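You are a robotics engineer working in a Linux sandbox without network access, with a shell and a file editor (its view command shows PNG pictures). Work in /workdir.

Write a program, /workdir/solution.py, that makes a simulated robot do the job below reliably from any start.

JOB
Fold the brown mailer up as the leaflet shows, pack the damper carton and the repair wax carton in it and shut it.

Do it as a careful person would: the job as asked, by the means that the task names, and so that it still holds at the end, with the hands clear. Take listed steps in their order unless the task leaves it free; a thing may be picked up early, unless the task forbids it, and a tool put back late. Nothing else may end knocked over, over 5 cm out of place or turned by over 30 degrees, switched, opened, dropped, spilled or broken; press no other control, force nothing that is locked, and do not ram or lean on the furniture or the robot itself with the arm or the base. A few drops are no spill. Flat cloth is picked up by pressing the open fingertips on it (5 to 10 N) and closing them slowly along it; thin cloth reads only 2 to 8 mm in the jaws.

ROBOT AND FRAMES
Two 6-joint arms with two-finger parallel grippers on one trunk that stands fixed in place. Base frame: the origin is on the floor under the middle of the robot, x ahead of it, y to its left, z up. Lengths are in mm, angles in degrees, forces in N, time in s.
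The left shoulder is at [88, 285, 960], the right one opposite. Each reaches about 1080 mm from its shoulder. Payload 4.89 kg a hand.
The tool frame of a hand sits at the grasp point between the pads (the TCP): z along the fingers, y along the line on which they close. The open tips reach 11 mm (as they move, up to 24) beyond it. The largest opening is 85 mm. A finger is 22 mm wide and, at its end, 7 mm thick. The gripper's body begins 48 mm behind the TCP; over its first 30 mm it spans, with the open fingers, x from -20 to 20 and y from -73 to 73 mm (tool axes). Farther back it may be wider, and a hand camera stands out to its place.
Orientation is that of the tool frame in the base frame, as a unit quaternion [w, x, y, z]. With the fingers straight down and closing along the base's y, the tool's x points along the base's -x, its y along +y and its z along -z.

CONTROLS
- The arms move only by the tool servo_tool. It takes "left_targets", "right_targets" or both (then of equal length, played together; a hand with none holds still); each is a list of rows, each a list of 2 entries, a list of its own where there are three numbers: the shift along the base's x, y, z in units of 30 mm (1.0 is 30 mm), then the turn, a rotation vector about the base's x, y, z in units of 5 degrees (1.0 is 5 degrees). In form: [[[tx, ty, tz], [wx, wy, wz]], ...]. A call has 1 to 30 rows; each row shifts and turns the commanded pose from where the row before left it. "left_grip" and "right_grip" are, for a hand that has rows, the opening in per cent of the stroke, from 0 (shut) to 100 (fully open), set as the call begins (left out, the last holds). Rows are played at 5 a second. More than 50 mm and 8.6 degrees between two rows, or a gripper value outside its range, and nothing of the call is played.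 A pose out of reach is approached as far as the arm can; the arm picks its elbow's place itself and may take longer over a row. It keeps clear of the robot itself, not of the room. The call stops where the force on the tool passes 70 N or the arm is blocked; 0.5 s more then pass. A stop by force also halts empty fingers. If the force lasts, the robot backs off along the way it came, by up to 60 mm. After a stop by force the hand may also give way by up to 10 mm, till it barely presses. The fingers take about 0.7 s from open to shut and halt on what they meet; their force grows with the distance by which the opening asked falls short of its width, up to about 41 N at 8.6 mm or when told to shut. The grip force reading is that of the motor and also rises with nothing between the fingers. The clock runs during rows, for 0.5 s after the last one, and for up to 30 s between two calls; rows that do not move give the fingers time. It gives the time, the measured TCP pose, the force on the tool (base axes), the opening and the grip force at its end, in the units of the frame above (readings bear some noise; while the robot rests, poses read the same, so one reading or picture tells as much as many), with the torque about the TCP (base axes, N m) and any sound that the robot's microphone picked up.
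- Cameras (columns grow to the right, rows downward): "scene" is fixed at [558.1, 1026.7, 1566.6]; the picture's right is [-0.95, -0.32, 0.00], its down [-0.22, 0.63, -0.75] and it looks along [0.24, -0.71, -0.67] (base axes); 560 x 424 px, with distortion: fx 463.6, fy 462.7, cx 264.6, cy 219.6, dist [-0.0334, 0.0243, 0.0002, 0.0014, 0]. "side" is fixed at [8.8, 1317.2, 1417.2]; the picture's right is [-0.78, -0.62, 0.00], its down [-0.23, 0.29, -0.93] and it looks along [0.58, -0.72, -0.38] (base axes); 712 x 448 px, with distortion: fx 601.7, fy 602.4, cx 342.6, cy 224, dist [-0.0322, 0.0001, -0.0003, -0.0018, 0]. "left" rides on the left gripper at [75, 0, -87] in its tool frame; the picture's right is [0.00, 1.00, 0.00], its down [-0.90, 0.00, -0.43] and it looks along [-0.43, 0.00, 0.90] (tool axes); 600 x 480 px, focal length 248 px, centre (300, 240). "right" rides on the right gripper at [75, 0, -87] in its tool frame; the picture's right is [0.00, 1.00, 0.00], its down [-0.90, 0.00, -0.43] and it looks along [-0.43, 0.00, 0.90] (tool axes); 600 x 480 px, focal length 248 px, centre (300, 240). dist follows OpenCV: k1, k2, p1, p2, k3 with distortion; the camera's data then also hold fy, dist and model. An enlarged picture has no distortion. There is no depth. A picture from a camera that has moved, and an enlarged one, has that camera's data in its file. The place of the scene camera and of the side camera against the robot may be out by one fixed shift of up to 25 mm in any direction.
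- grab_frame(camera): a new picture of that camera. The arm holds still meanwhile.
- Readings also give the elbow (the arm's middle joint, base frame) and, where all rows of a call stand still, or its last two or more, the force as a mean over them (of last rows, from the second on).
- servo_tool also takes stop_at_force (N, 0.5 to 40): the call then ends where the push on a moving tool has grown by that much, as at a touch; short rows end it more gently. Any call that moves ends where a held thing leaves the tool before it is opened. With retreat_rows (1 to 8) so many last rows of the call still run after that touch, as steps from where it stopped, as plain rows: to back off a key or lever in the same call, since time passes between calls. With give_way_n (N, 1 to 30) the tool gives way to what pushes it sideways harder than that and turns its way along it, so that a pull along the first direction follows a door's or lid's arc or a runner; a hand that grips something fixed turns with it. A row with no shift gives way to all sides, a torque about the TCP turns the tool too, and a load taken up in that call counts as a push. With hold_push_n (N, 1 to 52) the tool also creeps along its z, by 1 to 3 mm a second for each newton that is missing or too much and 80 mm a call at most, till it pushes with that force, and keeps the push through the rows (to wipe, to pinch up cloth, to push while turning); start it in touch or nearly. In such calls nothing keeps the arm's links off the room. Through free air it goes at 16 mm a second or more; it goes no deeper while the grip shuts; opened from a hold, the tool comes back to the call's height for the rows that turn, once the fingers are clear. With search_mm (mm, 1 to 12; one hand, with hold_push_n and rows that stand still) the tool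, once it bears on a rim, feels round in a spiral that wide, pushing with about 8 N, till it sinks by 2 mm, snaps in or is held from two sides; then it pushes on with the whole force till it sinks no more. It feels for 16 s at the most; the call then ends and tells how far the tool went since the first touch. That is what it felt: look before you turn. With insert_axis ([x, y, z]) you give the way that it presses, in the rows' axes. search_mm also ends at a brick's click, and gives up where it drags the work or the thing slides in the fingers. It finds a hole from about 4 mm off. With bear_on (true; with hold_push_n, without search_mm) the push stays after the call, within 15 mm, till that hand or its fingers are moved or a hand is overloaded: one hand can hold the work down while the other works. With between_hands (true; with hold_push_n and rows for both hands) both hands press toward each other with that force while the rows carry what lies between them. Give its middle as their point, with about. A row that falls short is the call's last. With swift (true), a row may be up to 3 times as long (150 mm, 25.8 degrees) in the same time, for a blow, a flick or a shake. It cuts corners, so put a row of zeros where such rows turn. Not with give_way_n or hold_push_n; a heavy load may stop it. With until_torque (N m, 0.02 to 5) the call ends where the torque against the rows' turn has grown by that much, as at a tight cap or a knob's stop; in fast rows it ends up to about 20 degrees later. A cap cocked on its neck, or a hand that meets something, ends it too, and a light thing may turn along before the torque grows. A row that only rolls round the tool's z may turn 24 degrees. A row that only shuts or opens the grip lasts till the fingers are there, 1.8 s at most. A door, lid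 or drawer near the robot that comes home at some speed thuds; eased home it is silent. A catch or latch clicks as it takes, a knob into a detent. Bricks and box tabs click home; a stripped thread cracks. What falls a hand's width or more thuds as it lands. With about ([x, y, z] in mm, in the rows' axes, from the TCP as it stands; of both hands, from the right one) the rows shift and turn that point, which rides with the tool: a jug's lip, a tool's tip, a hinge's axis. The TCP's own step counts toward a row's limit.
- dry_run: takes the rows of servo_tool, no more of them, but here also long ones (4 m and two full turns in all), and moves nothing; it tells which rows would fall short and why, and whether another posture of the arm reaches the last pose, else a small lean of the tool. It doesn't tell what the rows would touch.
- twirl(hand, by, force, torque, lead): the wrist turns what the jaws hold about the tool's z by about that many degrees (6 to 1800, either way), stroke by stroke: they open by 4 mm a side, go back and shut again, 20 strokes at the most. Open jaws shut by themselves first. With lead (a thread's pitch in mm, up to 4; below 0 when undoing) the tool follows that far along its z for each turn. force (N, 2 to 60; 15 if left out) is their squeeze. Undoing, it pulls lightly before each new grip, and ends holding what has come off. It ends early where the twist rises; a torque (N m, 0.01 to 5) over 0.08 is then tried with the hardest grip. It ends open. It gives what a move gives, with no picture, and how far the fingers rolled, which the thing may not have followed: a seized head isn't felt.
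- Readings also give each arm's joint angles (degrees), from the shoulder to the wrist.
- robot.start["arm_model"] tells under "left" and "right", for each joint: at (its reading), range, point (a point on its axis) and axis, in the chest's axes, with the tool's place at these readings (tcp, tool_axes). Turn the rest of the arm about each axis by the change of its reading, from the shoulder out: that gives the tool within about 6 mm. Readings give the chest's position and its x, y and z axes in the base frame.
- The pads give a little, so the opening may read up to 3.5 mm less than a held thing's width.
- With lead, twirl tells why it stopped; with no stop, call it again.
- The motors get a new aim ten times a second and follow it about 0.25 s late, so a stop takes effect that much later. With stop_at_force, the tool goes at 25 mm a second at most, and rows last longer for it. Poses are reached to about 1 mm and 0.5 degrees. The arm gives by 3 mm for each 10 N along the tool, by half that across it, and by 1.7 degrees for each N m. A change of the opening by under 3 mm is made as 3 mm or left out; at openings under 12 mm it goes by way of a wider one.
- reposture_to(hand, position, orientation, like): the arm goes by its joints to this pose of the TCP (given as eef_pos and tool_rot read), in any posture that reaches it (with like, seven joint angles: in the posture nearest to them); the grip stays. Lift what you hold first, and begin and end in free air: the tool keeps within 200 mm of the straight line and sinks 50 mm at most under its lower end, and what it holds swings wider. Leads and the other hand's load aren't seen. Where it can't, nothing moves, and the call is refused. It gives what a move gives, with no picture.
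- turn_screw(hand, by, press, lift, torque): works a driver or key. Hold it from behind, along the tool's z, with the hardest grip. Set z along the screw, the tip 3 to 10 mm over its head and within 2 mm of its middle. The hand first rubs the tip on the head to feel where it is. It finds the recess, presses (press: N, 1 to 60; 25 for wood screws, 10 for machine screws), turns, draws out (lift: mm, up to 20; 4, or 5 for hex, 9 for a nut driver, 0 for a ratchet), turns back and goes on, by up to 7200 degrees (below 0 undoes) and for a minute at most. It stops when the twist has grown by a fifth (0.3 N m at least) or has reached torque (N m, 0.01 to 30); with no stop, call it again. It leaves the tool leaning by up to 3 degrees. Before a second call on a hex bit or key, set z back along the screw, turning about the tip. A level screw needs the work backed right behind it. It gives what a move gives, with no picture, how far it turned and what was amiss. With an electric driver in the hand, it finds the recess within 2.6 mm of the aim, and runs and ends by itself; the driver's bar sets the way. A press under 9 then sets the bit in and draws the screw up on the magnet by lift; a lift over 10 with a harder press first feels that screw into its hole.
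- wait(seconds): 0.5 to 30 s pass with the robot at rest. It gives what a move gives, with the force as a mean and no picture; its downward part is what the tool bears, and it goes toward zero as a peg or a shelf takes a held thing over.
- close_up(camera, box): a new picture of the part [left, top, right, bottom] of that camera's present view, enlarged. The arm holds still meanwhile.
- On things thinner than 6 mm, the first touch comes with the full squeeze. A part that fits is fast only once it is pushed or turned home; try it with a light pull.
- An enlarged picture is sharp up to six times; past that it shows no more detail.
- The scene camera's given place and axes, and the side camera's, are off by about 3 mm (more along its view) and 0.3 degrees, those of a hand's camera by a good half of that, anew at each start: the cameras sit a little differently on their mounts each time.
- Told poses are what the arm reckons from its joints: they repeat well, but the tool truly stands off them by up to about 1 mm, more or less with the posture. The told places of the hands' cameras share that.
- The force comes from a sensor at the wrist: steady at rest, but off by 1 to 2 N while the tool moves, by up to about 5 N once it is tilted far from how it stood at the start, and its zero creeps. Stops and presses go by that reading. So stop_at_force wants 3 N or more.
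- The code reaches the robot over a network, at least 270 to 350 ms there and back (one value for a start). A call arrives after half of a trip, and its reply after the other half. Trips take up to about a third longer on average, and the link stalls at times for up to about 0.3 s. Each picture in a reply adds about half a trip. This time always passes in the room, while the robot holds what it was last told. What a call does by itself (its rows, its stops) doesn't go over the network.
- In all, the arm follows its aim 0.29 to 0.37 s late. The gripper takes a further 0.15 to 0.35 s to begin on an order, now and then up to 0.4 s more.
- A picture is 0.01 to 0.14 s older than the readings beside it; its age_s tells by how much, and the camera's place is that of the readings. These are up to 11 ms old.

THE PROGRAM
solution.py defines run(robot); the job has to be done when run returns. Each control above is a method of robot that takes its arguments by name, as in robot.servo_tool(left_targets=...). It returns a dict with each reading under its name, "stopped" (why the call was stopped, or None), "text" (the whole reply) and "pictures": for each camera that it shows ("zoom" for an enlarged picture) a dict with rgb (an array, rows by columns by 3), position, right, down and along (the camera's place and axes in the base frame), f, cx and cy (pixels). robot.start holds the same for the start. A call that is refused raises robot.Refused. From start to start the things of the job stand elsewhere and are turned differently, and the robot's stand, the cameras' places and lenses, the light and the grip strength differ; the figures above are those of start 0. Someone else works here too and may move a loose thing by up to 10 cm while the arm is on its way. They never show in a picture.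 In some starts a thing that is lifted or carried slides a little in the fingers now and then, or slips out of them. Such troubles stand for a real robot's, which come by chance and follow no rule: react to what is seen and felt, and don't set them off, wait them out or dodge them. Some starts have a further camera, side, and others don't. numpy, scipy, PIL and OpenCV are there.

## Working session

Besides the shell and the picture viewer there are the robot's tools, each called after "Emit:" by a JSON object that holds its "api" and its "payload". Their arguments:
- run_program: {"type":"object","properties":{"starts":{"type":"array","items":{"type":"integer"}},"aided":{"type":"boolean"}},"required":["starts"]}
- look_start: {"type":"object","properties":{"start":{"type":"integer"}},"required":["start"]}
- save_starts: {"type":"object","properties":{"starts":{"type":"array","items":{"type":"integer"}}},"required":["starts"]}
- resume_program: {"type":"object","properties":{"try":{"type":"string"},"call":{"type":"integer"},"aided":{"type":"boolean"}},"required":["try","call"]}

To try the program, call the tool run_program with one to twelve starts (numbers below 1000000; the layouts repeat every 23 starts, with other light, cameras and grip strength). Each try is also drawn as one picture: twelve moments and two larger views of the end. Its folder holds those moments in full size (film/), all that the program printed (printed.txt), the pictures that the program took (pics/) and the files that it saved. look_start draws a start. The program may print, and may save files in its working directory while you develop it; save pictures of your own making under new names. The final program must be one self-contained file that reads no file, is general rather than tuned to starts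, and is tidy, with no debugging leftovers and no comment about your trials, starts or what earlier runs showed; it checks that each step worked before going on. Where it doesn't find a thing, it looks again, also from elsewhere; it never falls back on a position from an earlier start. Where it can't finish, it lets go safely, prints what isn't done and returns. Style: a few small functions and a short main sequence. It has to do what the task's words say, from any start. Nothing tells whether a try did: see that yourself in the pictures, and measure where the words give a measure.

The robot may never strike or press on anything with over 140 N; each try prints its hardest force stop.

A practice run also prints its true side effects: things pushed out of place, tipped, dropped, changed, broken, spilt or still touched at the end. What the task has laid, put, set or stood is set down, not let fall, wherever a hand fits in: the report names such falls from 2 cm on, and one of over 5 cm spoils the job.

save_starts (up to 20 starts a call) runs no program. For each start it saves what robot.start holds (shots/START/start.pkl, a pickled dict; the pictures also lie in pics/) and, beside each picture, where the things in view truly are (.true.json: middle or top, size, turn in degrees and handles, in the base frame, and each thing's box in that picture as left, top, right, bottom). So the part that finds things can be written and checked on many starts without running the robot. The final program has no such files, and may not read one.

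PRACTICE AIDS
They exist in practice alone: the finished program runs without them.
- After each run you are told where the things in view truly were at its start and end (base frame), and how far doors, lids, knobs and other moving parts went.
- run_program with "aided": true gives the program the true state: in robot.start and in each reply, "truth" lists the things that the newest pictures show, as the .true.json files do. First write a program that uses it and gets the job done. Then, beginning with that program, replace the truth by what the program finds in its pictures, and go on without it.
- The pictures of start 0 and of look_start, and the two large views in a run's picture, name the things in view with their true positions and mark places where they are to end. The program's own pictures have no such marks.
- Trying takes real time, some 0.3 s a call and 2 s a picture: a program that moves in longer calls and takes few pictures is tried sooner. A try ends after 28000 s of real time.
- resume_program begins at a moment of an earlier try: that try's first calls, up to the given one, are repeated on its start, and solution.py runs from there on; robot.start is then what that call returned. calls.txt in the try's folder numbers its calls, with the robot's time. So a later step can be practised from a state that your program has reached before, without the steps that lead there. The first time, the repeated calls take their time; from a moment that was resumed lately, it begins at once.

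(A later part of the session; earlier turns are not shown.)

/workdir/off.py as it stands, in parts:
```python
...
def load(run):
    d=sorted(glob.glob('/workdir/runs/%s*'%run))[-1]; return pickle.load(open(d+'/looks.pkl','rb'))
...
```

```bash
cd /workdir; cat sight.py; cat tr.sh sum.sh; ./tr.sh 1 60 047
```

```text
# The shape of things. A state is a dict of x, y, yaw and, for the mailer, the angle of each crease.
def band(half, length, end=None):
    return [(-half, 0), (half, 0), (end or half, length), (-(end or half), length)]


EAR = [(2.5, 0), (2.5, 49), (6, 52), (44.5, 52), (58.5, 27), (60.5, 0)]
WING = [(2, 0), (4, 10), (7.5, 18), (14, 27), (23, 36), (35, 45), (48, 53), (83, 53), (102, 0)]
FLAP = [(-77, 0), (77, 0), (77, 38), (72, 50), (58, 56.5), (-58, 56.5), (-72, 50), (-77, 38)]
# name: parent, a point of the crease on the parent, the way it leaves the parent, outline (along the crease, away from it)
PANELS = {"floor": ("table", (0, -56.5), 0, band(93, 113)), "front": ("floor", (0, 0), 180, band(90, 62)),
          "back": ("floor", (0, 113), 0, band(90, 63.3)), "lid": ("back", (0, 63.3), 0, band(82, 108.5)),
          "flap": ("lid", (0, 108.5), 0, FLAP)}
for side in NAME:
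    PANELS.update({
        ("front ear", side): ("front", (-side * 90, 0), side * 90, [(side * a, b) for a, b in EAR]),
        ("back ear", side): ("back", (side * 90, 0), -side * 90, [(-side * a, b) for a, b in EAR]),
        ("wing", side): ("lid", (side * 82, 0), -side * 90, [(-side * a, b) for a, b in WING]),
        ("outer", side): ("floor", (side * 93, 56.5), -side * 90, band(57.5, 63)),
        ("top", side): (("outer", side), (0, 63), 0, band(53.5, 6.4)),
        ("inner", side): (("top", side), (0, 6.4), 0, band(53.5, 60, 51)),
        ("front tab", side): (("inner", side), (side * 30, 60), 0, band(11, 3)),
        ("back tab", side): (("inner", side), (-side * 30, 60), 0, band(11, 3))})
CARTONS = {"damper carton": ("blue", (95, 48, 19)), "repair wax carton": ("red", (105, 36, 17))}
PLACE = {"x": 20, "y": 20, "yaw": 6}


def placing(point, yaw, fold=0):
    c, s, cf, sf = cosd(yaw), sind(yaw), cosd(fold), sind(fold)
    return np.array([[c, -s * cf, s * sf, point[0]], [s, c * cf, -c * sf, point[1]], [0, sf, cf, point[2]], [0, 0, 0, 1]])


def slab(frame, outline, thickness):
    return np.array([(a, b, z * thickness, 1) for a, b in outline for z in (-0.5, 0.5)]) @ frame[:3].T


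def mailer_solids(state):
    frames = {"table": placing((state["x"], state["y"], TABLE_Z + CARD / 2), state["yaw"])}
    for name, (parent, point, way, _) in PANELS.items():
        frames[name] = frames[parent] @ placing((*point, 0), way, state.get(name, 0))
    return [slab(frames[name], panel[3], CARD) for name, panel in PANELS.items()]


def carton_solids(state):
    length, width, height = state["size"]
    frame = placing((state["x"], state["y"], TABLE_Z + state["foot"] + height / 2), state["yaw"])
    return [slab(frame, [(a, b - width / 2) for a, b in band(length / 2, width)], height)]


CELL = 4.0
GRID = np.dstack(np.meshgrid(np.arange(350, 1300, CELL), np.arange(-700, 800, CELL)))


def footprint(solids):
    return fill([(s[:, :2] - GRID[0, 0]) / CELL for s in solids], GRID.shape[:2])


def colour_cast(picture):
    """The camera's tint, read off the black body of its own gripper."""
    return np.log(picture["rgb"][430:470, 240:360].mean((0, 1)) + 4.0)


class View:
    """A hand camera's picture, sorted into kinds of colour: 1 is of that kind, -1 is not, 0 is not known."""

    def __init__(self, picture, hand, cast, mount):
        self.hand, self.mount, self.position = hand, mount, np.array(picture["position"])
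        self.axes = np.array([picture[k] for k in ("right", "down", "along")])
        self.f, self.centre = picture["f"], vec(picture["cx"], picture["cy"]) - 0.5
        rgb = cv2.GaussianBlur(picture["rgb"].astype(np.float32), (0, 0), 0.8)
        r, g, b = np.moveaxis(np.log(rgb + 4) - cast + cast.mean(), 2, 0)
        warm, red = r - b, r + b - 2 * g
        self.hue = np.dstack([warm, red]).astype(np.float32)
        card, table = (warm > 0.17) & (red < 0.15), (warm < -0.2) & (warm > -0.56)
        light = rgb.max(2) / np.percentile(rgb.max(2), 65)
        known = light > np.where(np.hypot(warm, red) < 0.25, 0.55, 0.2)
        inks = {k: cv2.morphologyEx(cv2.medianBlur(np.uint8(v & known), 3), cv2.MORPH_CLOSE, np.ones((9, 9)))
                for k, v in (("red", red > 0.28), ("blue", warm < -0.56))}
        other = cv2.medianBlur(np.uint8(~card & ~table), 5) | inks["red"] | inks["blue"]
        self.kind = {k: np.float32(np.where(v, 1, -1) * known) for k, v in (("card", card), ("table", table), ("other", other))}
        self.kind.update({k: self.kind["other"] + 2 * ink for k, ink in inks.items()})

    def project(self, points, state=()):
        """Pixels of these points; a state may hold further errors of the camera's mount."""
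        off = self.mount + [state[self.hand, k] if (self.hand, k) in state else 0 for k in range(6)]
        q = (points - self.position) @ self.axes.T
        q = q + off[:3] + np.cross(np.radians(off[3:]), q)
        return self.centre + self.f * q[..., :2] / np.maximum(q[..., 2:], 1)

    def cover(self, solids, state=()):
        return fill([self.project(s, state) for s in solids], self.hue.shape[:2])

    def plan(self, kind, height=0):
        """A kind of colour as it lies on a level plane, over the cells of GRID."""
        return sample(self.kind[kind], self.project(np.dstack([GRID, np.full(GRID.shape[:2], TABLE_Z + height)])))


def fill(polygons, shape):
    mask = np.zeros(shape, np.float32)
    for p in polygons:
        cv2.fillConvexPoly(mask, cv2.convexHull(np.int32(np.clip(p, -5000, 5000) * 16)), 1, shift=4)
    return mask


def sample(image, pixels):
    return cv2.remap(image, pixels.astype(np.float32), None, cv2.INTER_LINEAR)


def outline(view, solids, state, gap):
    """Points on the thing's outline in a view: corners i and j, the share t between them, the outward normal."""
    found, first = [], 0
    for solid in solids:
        p = view.project(solid, state)
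        hull = cv2.convexHull(np.float32(p), returnPoints=False)[:, 0]
        for i, j in zip(hull, np.roll(hull, -1)):
            d = p[j] - p[i]
            n = min(int(np.linalg.norm(d) / gap), 200)
            normal = vec(d[1], -d[0]) / (np.linalg.norm(d) + 1e-9)
            found += [(first + i, first + j, t, *normal, *(p[i] + t * d)) for t in (np.arange(n) + 0.5) / max(n, 1)]
        first += len(p)
    found = np.array(found).reshape(-1, 7)
    beyond = found[:, None, 5:] + found[:, None, 3:5] * vec(2.5, 5)[:, None]
    found = found[sample(view.cover(solids, state), beyond).max(1) < 0.5]
    return found[:, 0].astype(int), found[:, 1].astype(int), found[:, 2:3], found[:, 3:5], found[:, 5:]


def edges(view, kind, points, normals, reach):
    """How far along each normal the kind of colour ends (nan where it doesn't), and whether that can be seen."""
    along = np.arange(-reach - 4, reach + 5.0)
    pixels = points[:, None] + normals[:, None] * along[:, None]
    sort, hue = sample(view.kind[kind], pixels), sample(view.hue, pixels)
    step = np.linalg.norm(hue[:, 2:-6] + hue[:, 3:-5] - hue[:, 5:-3] - hue[:, 6:-2], axis=2)
    ends = (sort[:, :-8] + sort[:, 1:-7] > 0.9) & (sort[:, 7:-1] + sort[:, 8:] < -0.9)
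    best = np.argmax(step * ends / (1 + (along[4:-4] / reach) ** 2), axis=1)
    rows, k = np.arange(len(best)), np.clip(best, 1, 2 * reach - 1)
    a, b, c = step[rows, k - 1], step[rows, k], step[rows, k + 1]
    offset = k - reach + np.clip((c - a) / 2 / np.maximum(2 * b - a - c, 1e-3), -1, 1)
    return np.where(ends[rows, best], offset, np.nan), np.abs(sort[:, [reach, -reach - 1]]).min(1) > 0.5


def fit(views, solids, kind, state, spread):
    """Adjust the entries named in spread till the outline lies on the edges; also gives the share of it that does."""
    state, guess, names = dict(state), state, list(spread)
    weight = 1 / np.array([spread[k] for k in names] + [1.0])
    for reach in (12, 12, 8, 5, 3, 3, 2):
        nudged = [state] + [{**state, k: state.get(k, 0) + 0.2} for k in names]
        shapes = [solids(s) for s in nudged]
        A, b, hits = [np.diag(weight)], [np.array([guess.get(k, 0) - state.get(k, 0) for k in names] + [0]) * weight], []
        for view in views:
            scale = view.f / np.linalg.norm(shapes[0][0].mean(0) - view.position)
            i, j, t, normals, points = outline(view, shapes[0], state, 3 * scale)
            offset, seen = edges(view, kind, points, normals, int(reach * scale) + 2)
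            corners = np.array([view.project(np.vstack(shape), s) for shape, s in zip(shapes, nudged)])
            moves = (corners[1:] - corners[0]) / 0.2 / scale
            slopes = np.c_[((moves[:, i] * (1 - t) + moves[:, j] * t) * normals).sum(2).T, np.ones(len(t))]
            miss = np.nan_to_num(offset / scale, nan=1e6)
            w = 0.7 / np.sqrt(1 + (3 * miss / reach) ** 2) * (miss < 1e6)
            A, b = A + [slopes * w[:, None]], b + [miss * w]
            hits += list(np.abs(miss[seen]) < 2)
        change = np.linalg.lstsq(np.vstack(A), np.concatenate(b), rcond=None)[0]
        state.update({k: state.get(k, 0) + d for k, d in zip(names, change)})
    return state, sum(hits) / (len(hits) + 5)


def table_edge(views, x, y):
    """The x at which the table ends toward the robot, looked for near this x and to both sides of y."""
    line, found = np.array([(x, y + k, TABLE_Z) for k in range(-300, 301, 5)]), []
    for view in views:
        points = view.project(line)
        outward = view.project(line - (1, 0, 0)) - points
        scale = np.linalg.norm(outward, axis=1) + 1e-9
        found += list(x - edges(view, "table", points, outward / scale[:, None], 12)[0] / scale)
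    return np.nanmedian(found) if np.isfinite(found).sum() > 30 else np.nan


def search(views, solids, kind, state, yaws, height=0, within=300):
    """The place and yaw, within so far of the state's place, at which the thing best matches this kind of colour."""
    plans, best = [view.plan(kind, height) for view in views], []
    too_far = np.linalg.norm(GRID - (state["x"], state["y"]), axis=2) > within
    for yaw in yaws:
        score = -1e6 * too_far
        for view, plan in zip(views, plans):
            rays = [s - view.position for s in solids({**state, "yaw": yaw})]
            flat = [view.position[:2] + d[:, :2] * (TABLE_Z + height - view.position[2]) / d[:, 2:] for d in rays]
            mask = fill([(p - (state["x"], state["y"])) / CELL + 80 for p in flat], (161, 161))
            score += cv2.filter2D(plan, -1, mask - 0.85 * cv2.blur(mask, (11, 11)), borderType=cv2.BORDER_CONSTANT)
        best.append((score.max(), *GRID.reshape(-1, 2)[score.argmax()], yaw))
    return {**state, **dict(zip(("x", "y", "yaw"), max(best)[1:]))}


def scan(views, state, crease):
    """The angle of a crease at which the mailer covers most card and least else; in doubt, the one expected."""
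    def score(angle):
        solids = mailer_solids({**state, crease: angle})
        area = sum((v.cover(solids) * v.kind["card"]).sum() * (400 / v.f) ** 2 for v in views)
        return area - min(15 * abs(angle - state.get(crease, 0)), 400)
    return max(np.arange(state.get(crease, 0) + 24, -52 if "ear" in str(crease) else -25, -3), key=score)


def spot_carton(views, name, x, y, within):
    """The carton, if the views show it within so far of x, y."""
    ink, size = CARTONS[name]
    carton = search(views, carton_solids, ink, {"x": x, "y": y, "size": size, "foot": 8}, range(0, 180, 5), 24, within)
    carton, share = fit(views, carton_solids, "other", carton, {**PLACE, "foot": 8})
    inked = np.concatenate([v.kind[ink][v.cover(carton_solids(carton)) > 0] > 1.5 for v in views])
    return carton if share > 0.25 and inked.sum() > 0.25 * len(inked) + 100 else None
d=$(ls -d runs/* | tail -1); [ -n "$3" ] && d=$(ls -d runs/$3*); echo $d
sed -n "${1:-1},${2:-999}p" $d/trace.txt | sed 's/stopped in row [0-9]* (\([a-z]*\) hand): the held thing left the tool.*/LEFT-TOOL/' | awk '{o=""; for(i=1;i<=NF;i++){k=substr($i,1,2); if(k=="L("||k=="R("){split($i,p,"F"); gsub(/[0-9]\)/,")",p[1]); q=$i; sub(/\).*/,"",q); n=split(substr(q,3),c,","); d=0; for(j=1;j<=3;j++){d+=(c[j]-P[k,j])^2; P[k,j]=c[j]}; if(d<6 && $2!="feel_down" && $2!="hold" && $i~/,[23][0-9]$/) continue}; o=o" "$i}; print substr(o,2)}'
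# brief digest of a run: sum.sh 045
for d in runs/$1*; do echo "== $d"; cat $d/printed.txt; grep -c . $d/trace.txt; grep '^#' $d/trace.txt | awk '$3=="look"{q=substr($6,2)+0; split($5,e,","); if(q>0.8 && e[1]^2<4 && e[2]^2<6 && e[3]^2<1) next} {print}' | cut -c1-170; grep '!' $d/trace.txt | grep -v "withdraw\|left the tool\|click, click" | cut -c1-230; done
runs/047_start1
1 run liw=46 lwt=54 lfe=82 rfe=81 low=37 lbe=80 rwt=1 rbe=84 l=-11
2 run
3 resume L(-196,-16,287)F1,0,-2 R(195,-16,287)w40F0,-4,-3 dam:376,1,21 y30 t0 rep:336,70,20 y30 t0 riw=1 M=1,1,1y0t0
4 resume
5 resume
6 look L(-195,-16,287) R(195,-15,287)w40F0,-4,-3 M=0,0,1y0t0
7 look
8 look
# 8 look err 0.3,-1.3,0.1 q0.79 l-11 lfe82 lbe80 low37 lwt54(-52) liw46(+52) rfe81 rbe84
9 pinch_front_ R(47,-69,79)w55F1,-2,-2 fw=88 bw=87 M=-1,1,1y1t0
10 pinch_front_ R(31,-69,29)w55F1,-2,-1
11 pinch_front_ R(32,-62,29)w20F1,-2,-2
12 pinch_front_ R(32,-57,29)w3F0,-3,-1 lbe=81 bw=86 M=-1,1,2y-0t0
13 carry R(32,-56,29)w3F1,-2,-2 low=38 M=0,1,2y0t0
14 retake_side L(-154,-4,66)w44F1,1,-1 R(32,-57,29)w3F0,-2,-2 lfe=83 M=-1,1,2y0t0
15 retake_side L(-78,-2,50)w56F-4,2,20 R(33,-58,28)w3F6,-4,-2 liw=89 lwt=23 lfe=89 low=81 lbe=156 bw=92 M=1,0,2y-1t0
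16 retake_side L(-83,-4,42)w46F-1,0,8 R(32,-57,29)w3F4,-3,-2 liw=62 lwt=49 low=85 lbe=138 bw=90 M=1,1,2y0t0
17 tuck_side L(-82,-4,14)w49F2,1,5 R(31,-57,28)w3F-2,-3,-2 liw=71 lwt=90 low=89 lbe=90 M=-2,0,2y1t0
18 tuck_side L(-83,-5,15)w48F3,-1,3 R(30,-57,29)w3F-1,-2,-2 liw=74 M=-3,0,2y1t0 !LEFT-TOOL
19 tuck_side L(-84,-4,14)w48F2,-1,3 R(29,-57,28)w3F0,-2,-2 M=-4,0,2y1t0 !LEFT-TOOL
20 tuck_side L(-85,-5,13)w49F4,2,4 R(29,-57,29)w3F-2,-2,-2
21 tuck_side L(-86,-5,14)w48F3,-1,3 R(28,-58,29)w3F-1,-2,-2 M=-5,-1,2y1t0 !LEFT-TOOL
22 tuck_side L(-87,-5,14)w49F3,-1,3 R(27,-57,29)w3F-1,-2,-2 M=-6,-1,2y1t0 !LEFT-TOOL
23 tuck_side L(-88,-5,12)w49F4,1,4 R(27,-57,29)w3F-2,-2,-2
24 tuck_side L(-88,-5,13)w49F3,-1,3 R(27,-57,29)w3F-1,-2,-2 liw=73 M=-7,-1,2y1t0 !LEFT-TOOL
25 tuck_side L(-88,-5,13)w49F5,0,3 R(26,-57,29)w3F-2,-2,-2
26 tuck_side L(-85,-5,13)w50F-2,-1,4 R(27,-57,29)w3F3,-2,-2 liw=78 lwt=86 lfe=90 low=90 M=-6,-1,2y1t0
27 tuck_side L(-88,-5,13)w50F6,-1,4 R(25,-58,29)w3F-4,-1,-2 lwt=87 lfe=89 low=89 M=-8,-1,2y1t0
28 tuck_side L(-84,-4,13)w50F-3,-1,4 R(27,-58,29)w3F3,-2,-2 liw=82 lwt=83 lfe=90 low=90 M=-6,0,2y1t0
29 tuck_side L(-88,-5,13)w50F6,-1,4 R(25,-58,29)w3F-3,-1,-2 liw=81 lwt=85 lfe=89 low=89 M=-8,-1,2y1t0
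30 back_off L(-87,-5,14)w62 R(27,-58,29)w3F0,-2,-2 liw=72 lwt=78 low=88 lbe=89 M=-7,-1,2y1t0
31 back_off R(27,-58,29)w13F1,-2,-2 liw=63 lwt=66 low=84 M=-14,-2,1y1t0
32 back_off L(-89,-5,196)w63F4,-1,-6 R(25,-57,32)w14F-2,-2,4 liw=84 lwt=37 lfe=75 rfe=73 low=15 lbe=88 rwt=8 row=35 riw=7 fw=82 M=-33,-2,91y2t50
33 back_off R(26,-58,197)w13F1,-2,-2 liw=81 lwt=34 lfe=77 rfe=70 low=35 rbe=83 fw=84 M=-26,-1,105y1t37
34 look L(-198,-15,284)w64F1,1,-1 R(190,-16,288)w13F0,-4,-3 liw=78 lwt=21 low=-1 M=-143,-6,160y4t54
35 look
36 look
37 look L(-92,-35,334)w64 R(87,-35,334)w13F0,-2,-2 low=0 M=-76,-19,200y17t71
38 look
39 look
40 look L(-116,-1,327)w64F1,2,-1 R(111,0,328)w13F0,-4,-2 low=11 l=-17 fw=83 bw=10 M=-73,4,203y-39t76
41 look M=-74,4,203y-40t76
42 look
# 42 look err 59.3,44.5,40.0 q0.07 fw83(+5) bw10(+75) l-17(+7) lfe77(+5) lbe88(-6) low11(+26) lwt21(-19) liw78(+20) rfe70(+12) rbe83 row35(-35) rwt8(-8) riw7(-7)
```

```bash
cd /workdir; ls runs/047_start1 runs/047_start1/film runs/047_start1/pics | head -80; cat viz.py | head -120
```

```text
runs/047_start1:
calls.txt
film
film.png
log.pkl
looks.pkl
pics
printed.txt
solution.py
trace.txt

runs/047_start1/film:
00_0s.png
01_26s.png
02_53s.png
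03_82s.png
04_112s.png
05_141s.png
06_172s.png
07_216s.png
08_272s.png
09_342s.png
10_423s.png
11_520s.png

runs/047_start1/pics:
200_left.json
200_left.png
201_right.json
201_right.png
203_zoom.json
203_zoom.png
204_zoom.json
204_zoom.png
207_zoom.json
207_zoom.png
208_zoom.json
208_zoom.png
238_zoom.json
238_zoom.png
239_zoom.json
239_zoom.png
241_zoom.json
241_zoom.png
242_zoom.json
242_zoom.png
244_zoom.json
244_zoom.png
245_zoom.json
245_zoom.png
"""offline kinematics, clearances and drawing (development only)"""
import numpy as np, cv2, pickle
from scipy.spatial import ConvexHull
from scipy.spatial.transform import Rotation as Rot
from scipy.optimize import nnls
AM=pickle.load(open('/workdir/shots/0/start.pkl','rb'))['arm_model']
J=[0,1,3,4,5,6]
def fk(h,q):
    m=AM[h]; R=np.eye(3); t=np.zeros(3); pts=[]; axs=[]
    for j,qq in zip(J,q):
        p=np.array(m['point'][j])+[0,0,960]; a=np.array(m['axis'][j]); a/=np.linalg.norm(a)
        pts.append(R@p+t); axs.append(R@a)
        Q=Rot.from_rotvec(a*np.radians(qq-m['at'][j])).as_matrix()
        t=R@(p-Q@p)+t; R=R@Q
    return R@(np.array(m['tcp'])+[0,0,960])+t, R@np.array(m['tool_axes']).T, np.array(pts), np.array(axs)
def q0(h): return np.array(AM[h]['at'])[J]
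def ik(h,p,R,q):
    q=np.array(q,float); lo,hi=np.array(AM[h]['range'])[J].T
    for _ in range(60):
        t,M,P,X=fk(h,q); e=np.r_[p-t,300*Rot.from_matrix(R@M.T).as_rotvec()]
        if np.linalg.norm(e)<.3: break
        Jm=np.r_[np.cross(X,t-P).T,300*X.T]
        d=np.degrees(Jm.T@np.linalg.solve(Jm@Jm.T+100*np.eye(6),e)); q=np.clip(q+d*min(1,10/abs(d).max()),lo,hi)
    return q,np.linalg.norm(e)
def cyl(a,b,r,n=12):
    d=(b-a)/np.linalg.norm(b-a); x=np.cross(d,[.3,.5,.8]); x/=np.linalg.norm(x); y=np.cross(d,x)
    c=np.array([x*np.cos(t)+y*np.sin(t) for t in np.arange(n)*2*np.pi/n])*r
    return np.r_[a+c,b+c]
def arm(h,q):
    t,M,P,X=fk(h,q); z=M[:,2]; e=P[2]-X[1]*((P[2]-P[1])@X[1]); c=t-242*z
    u=lambda v:v/np.linalg.norm(v); a=u(P[4]-P[3]); b=u(c-P[4])
    return {'upper':cyl(P[1],e,55),'elbow':cyl(e-u(P[2]-e)*60,P[2]+u(P[2]-e)*50,60),'fore':cyl(P[2],P[3],44),'w1':cyl(P[3]-a*55,P[4],42),'w2':cyl(P[4]-b*55,c,42),'w3':cyl(c-55*z,t-135*z,42)}
def tipz(w): return np.sqrt(57.5**2-(w/2-5.7)**2)-33
def prism(yz,hx): return np.array([[s*hx,y,z] for y,z in yz for s in(-1,1)],float)
def gripper(w):
    T=tipz(w); g={}; a=w/2; k=1-w/85; dy,dz=62-6.5*k,-87.6+23.8*k
    for s,n in((1,'+'),(-1,'-')):
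        f=lambda L:[(s*y,z) for y,z in L]
        g['pad'+n]=prism(f([(a,T),(a+7.3,T),(a+7.3,T-37.5),(a,T-37.5)]),11)
        g['fol'+n]=prism(f([(a+7,T-6),(a+11,T-6),(a+13,T-9),(a+14,T-38),(a+14,T-50),(a+2,T-48),(a+2,T-37)]),7.5)
        g['lnk'+n]=prism(f([(a+13,T-41),(a+2,T-46),(8,-80),(19,-80)]),19.5)
        g['cpl'+n]=prism(f([(a+23,T-45),(a+30.5,T-48),(dy+6,dz),(dy,dz-7),(31,-90),(a+15,T-54)]),13.5)
    g['base']=cyl(np.array([0,0,-138.]),np.array([0,0,-85.]),39); g['palm']=prism([(-38,-90),(38,-90),(25,-60),(-25,-60)],19)
    c=np.array([75,0,-87.]); al=np.array([-.43,0,.9]); dn=np.array([-.9,0,-.43])
    g['cam']=np.array([c+al*i+dn*j+[0,k,0] for i in(0,-26) for j in(-13,13) for k in(-14,14)])
    g['blk']=np.array([[x,y,z] for x in(-38,-57) for y in(-14,14) for z in(-78,-112)],float)
    g['stalk']=cyl(np.array([35,0,-112.]),c-al*14,6,6)
    return g
def place(g,p,R): return {k:v@R.T+p for k,v in g.items()}
EAR=[(0,2.5),(49,2.5),(52,6),(52,44.5),(27,58.5),(0,60.5)]
WING=[(0,2),(10,4),(18,7.5),(27,14),(36,23),(45,35),(53,48),(53,83),(0,102)]
def mailer(a):
    """a: dict of hinge angles by the truth's names; parts in the mailer frame"""
    out={}
    def T(p=(0,0,0),ax='x',d=0):
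        m=np.eye(4); m[:3,:3]=Rot.from_euler(ax,d,degrees=True).as_matrix(); m[:3,3]=p; return m
    def add(n,m,poly): out[n]=(np.array([[x,y,z,1] for x,y in poly for z in(-1.5,1.5)])@m.T)[:,:3]
    rc=lambda x0,x1,y0,y1:[(x0,y0),(x1,y0),(x1,y1),(x0,y1)]
    F=T((0,0,1.5)); add('floor',F,rc(-93,93,-56.5,56.5)); g=lambda n:a.get(n,0)
    W={}
    for n,e,H in(('front',-1,62),('back',1,63.3)):
        W[n]=m=F@T((0,e*56.5,0),'x',e*g(n+' wall')); add(n+' wall',m,rc(-90,90,0,e*H))
        for s,sn in((1,'right'),(-1,'left')):
            nm=f'{sn} {n} ear'; add(nm,m@T((s*90,0,0),'y',-s*g(nm)),[(s*x,e*y) for x,y in EAR])
    L=W['back']@T((0,63.3,0),'x',g('lid')); add('lid',L,rc(-82,82,0,108.5))
    add('tuck flap',L@T((0,108.5,0),'x',g('tuck flap')),[(-77,0),(77,0),(77,38),(72,50),(58,56.5),(-58,56.5),(-72,50),(-77,38)])
    for s,sn in((1,'right'),(-1,'left')):
        add(sn+' lid wing',L@T((s*82,0,0),'y',-s*g(sn+' lid wing')),[(s*x,y) for x,y in WING])
        m=F@T((s*93,0,0),'y',-s*g(sn+' outer wall')); add(sn+' outer wall',m,rc(0,s*63,-57.5,57.5))
        m=m@T((s*63,0,0),'y',-s*g(sn+' wall top')); add(sn+' wall top',m,rc(0,s*6.4,-53.5,53.5))
        m=m@T((s*6.4,0,0),'y',-s*g(sn+' inner wall')); add(sn+' inner wall',m,[(0,-53.5),(s*60,-51),(s*60,51),(0,53.5)])
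    return out
def dist(A,B):
    ca,cb=A.mean(0),B.mean(0); d=np.linalg.norm(ca-cb)-np.linalg.norm(A-ca,axis=1).max()-np.linalg.norm(B-cb,axis=1).max()
    if d>60: return d
    M=np.r_[np.c_[(A-ca).T,-(B-ca).T],[1e4*(np.arange(len(A)+len(B))<len(A)),1e4*(np.arange(len(A)+len(B))>=len(A))]]
    return nnls(M,np.array([0,0,0,1e4,1e4]),maxiter=500)[1]
def near(G,H,lim):
    return sorted((round(d,1),a,b) for a in G for b in H for d in [dist(G[a],H[b])] if d<lim)
def draw(groups,az,el,centre,span,size=(500,420)):
    a,e=np.radians([az,el]); f=-np.array([np.cos(a)*np.cos(e),np.sin(a)*np.cos(e),np.sin(e)]); r=np.array([-np.sin(a),np.cos(a),0]); d=np.cross(f,r)
    W,H=size; s=W/span; im=np.full((H,W,3),250,np.uint8); Z=np.full((H,W),1e9); ID=np.zeros((H,W),int); k=0
    for parts,col in groups:
        for P in parts.values():
            Q=(P-centre)@np.c_[r,d,f]*s+[W/2,H/2,0]; k+=1
            x0,y0=np.clip(np.floor(Q[:,:2].min(0)),0,[W,H]).astype(int); x1,y1=np.clip(np.ceil(Q[:,:2].max(0))+1,0,[W,H]).astype(int)
            if x1<=x0 or y1<=y0: continue
            E=np.unique(ConvexHull(Q).equations.round(6),axis=0); X,Y=np.meshgrid(np.arange(x0,x1),np.arange(y0,y1))
            lo=np.full(X.shape,-1e9); hi=-lo.copy(); sh=np.zeros(X.shape)
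            for n in E:
                nz=n[2] if abs(n[2])>1e-6 else 1e-6; t=-(n[0]*X+n[1]*Y+n[3])/nz
                if nz<0: m=t>lo; lo[m]=t[m]; sh[m]=.62+.38*(-.35*n[0]-.55*n[1]-.75*n[2])
                else: hi=np.minimum(hi,t)
            m=(lo<=hi)&(lo<Z[y0:y1,x0:x1]); Z[y0:y1,x0:x1][m]=lo[m]; ID[y0:y1,x0:x1][m]=k
            im[y0:y1,x0:x1][m]=np.clip(sh[m][:,None]*np.array(col),0,255)
    im[:-1,:-1][(ID[1:,:-1]!=ID[:-1,:-1])|(ID[:-1,1:]!=ID[:-1,:-1])]=30
    return im
def label(im,t): cv2.putText(im,str(t),(4,16),0,.5,(0,0,200),1,cv2.LINE_AA); return im
def sheet(ims,nc,f='m.png'):
    ims=list(ims)+[ims[0]*0+255]*(-len(ims)%nc); cv2.imwrite(f,np.vstack([np.hstack(ims[i:i+nc]) for i in range(0,len(ims),nc)]))
BROWN=(110,180,230); LC=(230,170,130); RC=(140,210,140)
```

View /workdir/runs/047_start1/film.png

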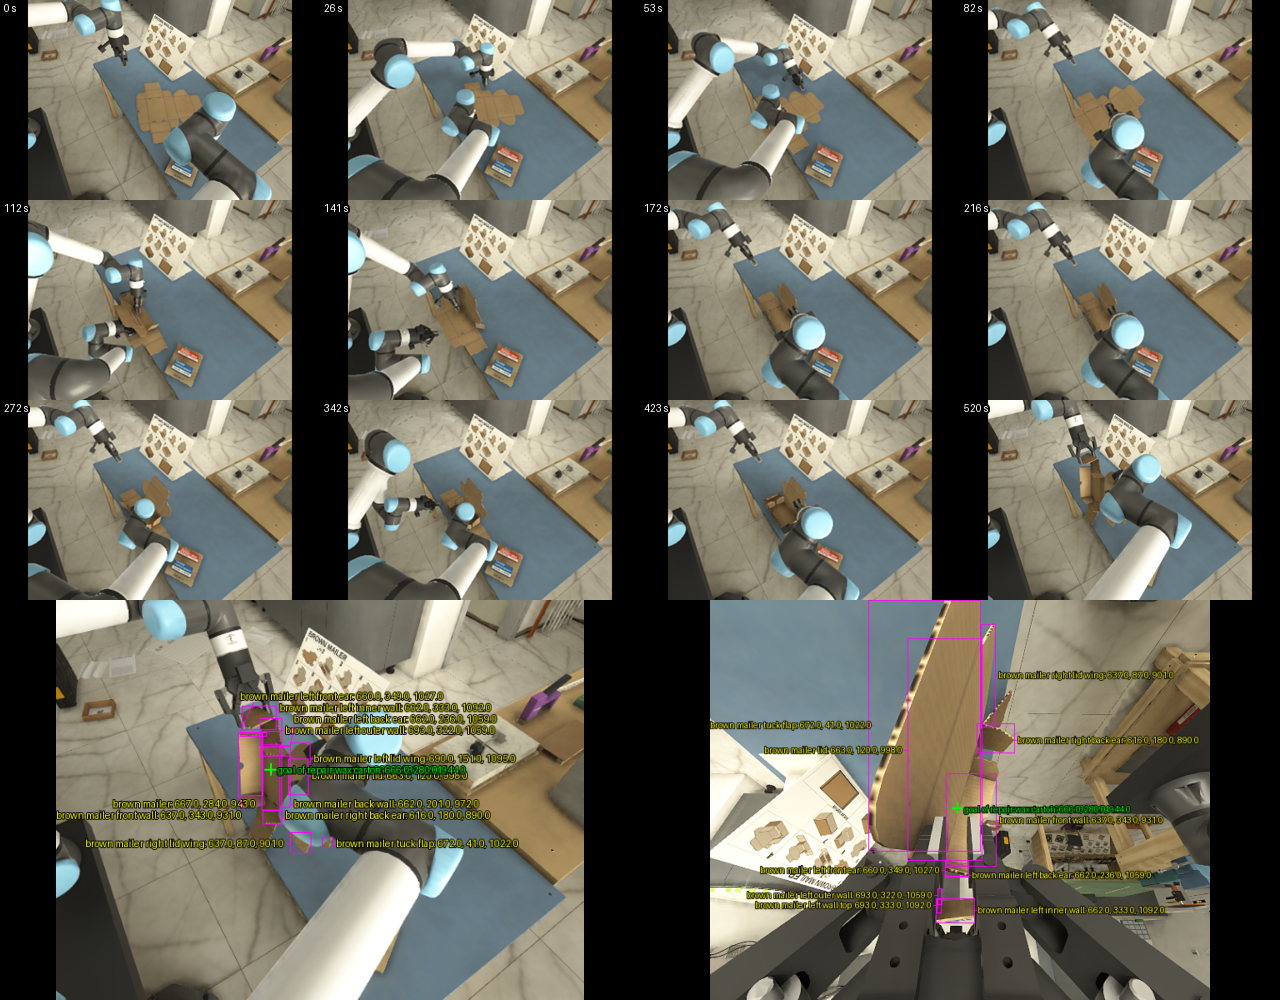

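```bash
cd /workdir; python3 -c "
import pickle,numpy as np
L=pickle.load(open('runs/047_start1/log.pkl','rb'))
for n,tag,r,T in L:
    if 13<=n<=34: print(n,tag,r['time'],'w',r['left_width'],'gf',r['left_grasp_force'],r['left_force'],r['left_moment'],{k:round(T[k]['now'],1) for k in ('left outer wall','left wall top','left inner wall','left back ear','left front ear','back wall','front wall') if k in T})
"; tail -45 runs/047_start1/calls.txt | cut -c1-200 | head -40
```

```text
13 carry 439.3 w 0.0 gf 17.8 [0.7, -0.9, -1.3] [0.0, 0.04, -0.01] {'left outer wall': 37.7, 'left wall top': 54.2, 'left inner wall': 45.6, 'left back ear': 80.6, 'left front ear': 82.5, 'back wall': 86.4, 'front wall': 87.9}
14 retake_side 441.7 w 44.0 gf 0.1 [1.3, -0.8, -1.0] [-0.05, 0.1, -0.12] {'left outer wall': 38.0, 'left wall top': 54.2, 'left inner wall': 45.5, 'left back ear': 80.6, 'left front ear': 82.6, 'back wall': 86.3, 'front wall': 87.9}
15 retake_side 447.2 w 56.3 gf 14.2 [1.6, 4.0, 19.5] [0.29, 0.06, 0.13] {'left outer wall': 81.3, 'left wall top': 23.2, 'left inner wall': 88.8, 'left back ear': 156.3, 'left front ear': 88.7, 'back wall': 92.1, 'front wall': 88.4}
16 retake_side 449.9 w 46.0 gf 7.4 [0.4, 1.0, 8.5] [0.23, 0.03, 0.09] {'left outer wall': 85.4, 'left wall top': 48.9, 'left inner wall': 61.6, 'left back ear': 137.8, 'left front ear': 89.1, 'back wall': 90.2, 'front wall': 88.3}
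17 tuck_side 452.1 w 48.8 gf 2.6 [1.0, -2.1, 5.0] [0.16, 0.11, 0.07] {'left outer wall': 88.9, 'left wall top': 90.1, 'left inner wall': 71.1, 'left back ear': 89.5, 'left front ear': 89.4, 'back wall': 90.2, 'front wall': 88.2}
18 tuck_side 453.7 w 48.4 gf 3.5 [-0.9, -3.2, 3.2] [0.2, 0.04, 0.08] {'left outer wall': 89.0, 'left wall top': 90.3, 'left inner wall': 73.5, 'left back ear': 89.5, 'left front ear': 89.4, 'back wall': 90.2, 'front wall': 88.1}
19 tuck_side 455.4 w 48.4 gf 2.5 [-0.8, -2.0, 2.6] [0.13, 0.02, 0.08] {'left outer wall': 89.0, 'left wall top': 90.3, 'left inner wall': 73.5, 'left back ear': 89.5, 'left front ear': 89.4, 'back wall': 90.2, 'front wall': 88.0}
20 tuck_side 457.2 w 48.8 gf 3.1 [1.9, -4.1, 3.9] [0.18, 0.11, 0.1] {'left outer wall': 89.0, 'left wall top': 90.3, 'left inner wall': 73.5, 'left back ear': 89.5, 'left front ear': 89.4, 'back wall': 90.2, 'front wall': 88.0}
21 tuck_side 458.8 w 48.4 gf 3.1 [-1.2, -3.3, 3.0] [0.18, -0.05, 0.09] {'left outer wall': 89.0, 'left wall top': 90.3, 'left inner wall': 73.5, 'left back ear': 89.5, 'left front ear': 89.4, 'back wall': 90.2, 'front wall': 88.0}
22 tuck_side 460.7 w 48.8 gf 3.2 [-0.7, -2.7, 2.7] [0.12, 0.02, 0.09] {'left outer wall': 89.0, 'left wall top': 90.3, 'left inner wall': 73.5, 'left back ear': 89.5, 'left front ear': 89.4, 'back wall': 90.2, 'front wall': 88.0}
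23 tuck_side 462.3 w 48.8 gf 3.2 [0.7, -3.8, 3.6] [0.15, 0.07, 0.1] {'left outer wall': 89.0, 'left wall top': 90.3, 'left inner wall': 73.5, 'left back ear': 89.5, 'left front ear': 89.4, 'back wall': 90.2, 'front wall': 88.0}
24 tuck_side 464.0 w 48.8 gf 2.9 [-0.9, -3.1, 2.7] [0.16, 0.0, 0.09] {'left outer wall': 89.0, 'left wall top': 90.3, 'left inner wall': 73.4, 'left back ear': 89.5, 'left front ear': 89.4, 'back wall': 90.2, 'front wall': 88.0}
25 tuck_side 466.2 w 48.8 gf 2.4 [0.3, -4.7, 3.0] [0.2, 0.02, 0.11] {'left outer wall': 89.0, 'left wall top': 90.3, 'left inner wall': 73.4, 'left back ear': 89.5, 'left front ear': 89.4, 'back wall': 90.2, 'front wall': 88.0}
26 tuck_side 469.0 w 50.4 gf 3.8 [-1.3, 2.1, 4.4] [0.0, -0.01, -0.02] {'left outer wall': 90.4, 'left wall top': 86.0, 'left inner wall': 77.7, 'left back ear': 90.0, 'left front ear': 90.0, 'back wall': 90.2, 'front wall': 88.0}
27 tuck_side 471.8 w 49.9 gf 4.3 [-0.6, -6.1, 3.8] [0.23, -0.03, 0.14] {'left outer wall': 89.0, 'left wall top': 87.3, 'left inner wall': 77.8, 'left back ear': 89.5, 'left front ear': 89.4, 'back wall': 90.2, 'front wall': 87.9}
28 tuck_side 474.6 w 49.9 gf 4.4 [-1.3, 2.6, 4.5] [0.01, 0.03, -0.02] {'left outer wall': 90.4, 'left wall top': 82.7, 'left inner wall': 82.5, 'left back ear': 90.0, 'left front ear': 90.0, 'back wall': 90.2, 'front wall': 88.0}
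29 tuck_side 477.4 w 49.9 gf 5.4 [-0.8, -6.3, 4.1] [0.24, 0.03, 0.13] {'left outer wall': 89.0, 'left wall top': 85.1, 'left inner wall': 81.1, 'left back ear': 89.5, 'left front ear': 89.4, 'back wall': 90.2, 'front wall': 87.9}
30 back_off 480.1 w 62.0 gf 0.6 [-0.4, -0.7, 0.6] [0.1, -0.04, 0.05] {'left outer wall': 87.8, 'left wall top': 77.6, 'left inner wall': 71.7, 'left back ear': 89.4, 'left front ear': 89.3, 'back wall': 90.2, 'front wall': 88.0}
31 back_off 482.1 w 60.5 gf 0.1 [0.0, -0.8, 0.5] [0.1, -0.02, 0.06] {'left outer wall': 84.2, 'left wall top': 66.1, 'left inner wall': 63.3, 'left back ear': 89.1, 'left front ear': 88.9, 'back wall': 90.2, 'front wall': 87.9}
32 back_off 491.3 w 63.1 gf 8.2 [-1.0, -3.6, -5.7] [-0.05, 0.05, 0.04] {'left outer wall': 15.4, 'left wall top': 37.1, 'left inner wall': 84.3, 'left back ear': 87.8, 'left front ear': 74.6, 'back wall': 90.2, 'front wall': 81.8}
33 back_off 499.1 w 63.6 gf 8.8 [-0.1, -0.5, -1.0] [0.1, -0.04, 0.03] {'left outer wall': 34.6, 'left wall top': 33.7, 'left inner wall': 81.3, 'left back ear': 87.8, 'left front ear': 76.7, 'back wall': 89.6, 'front wall': 84.1}
34 look 502.5 w 64.0 gf 10.6 [1.1, -0.9, -1.4] [0.08, 0.11, -0.04] {'left outer wall': -1.0, 'left wall top': 20.6, 'left inner wall': 77.5, 'left back ear': 87.8, 'left front ear': 76.7, 'back wall': 89.5, 'front wall': 84.1}
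158 412.4 s servo_tool
159 414.6 s servo_tool
160 416.6 s servo_tool
161 416.9 s grab_frame
162 417.4 s grab_frame
163 421.0 s servo_tool
164 421.3 s close_up
165 421.9 s close_up
166 423.4 s servo_tool
167 423.7 s close_up
168 424.2 s close_up
169 431.6 s servo_tool
170 434.7 s servo_tool
171 436.3 s servo_tool
172 438.1 s servo_tool
173 439.3 s servo_tool
174 441.7 s servo_tool
175 447.2 s servo_tool
176 449.9 s servo_tool
177 452.1 s servo_tool
178 453.7 s servo_tool
179 455.4 s servo_tool
180 457.2 s servo_tool
181 458.8 s servo_tool
182 460.7 s servo_tool
183 462.3 s servo_tool
184 464.0 s servo_tool
185 466.2 s servo_tool
186 469.0 s servo_tool
187 471.8 s servo_tool
188 474.6 s servo_tool
189 477.4 s servo_tool
190 480.1 s servo_tool
191 482.1 s servo_tool
192 491.3 s servo_tool
193 499.1 s servo_tool
194 502.5 s servo_tool
195 502.8 s close_up
196 503.3 s close_up
197 509.8 s servo_tool
```

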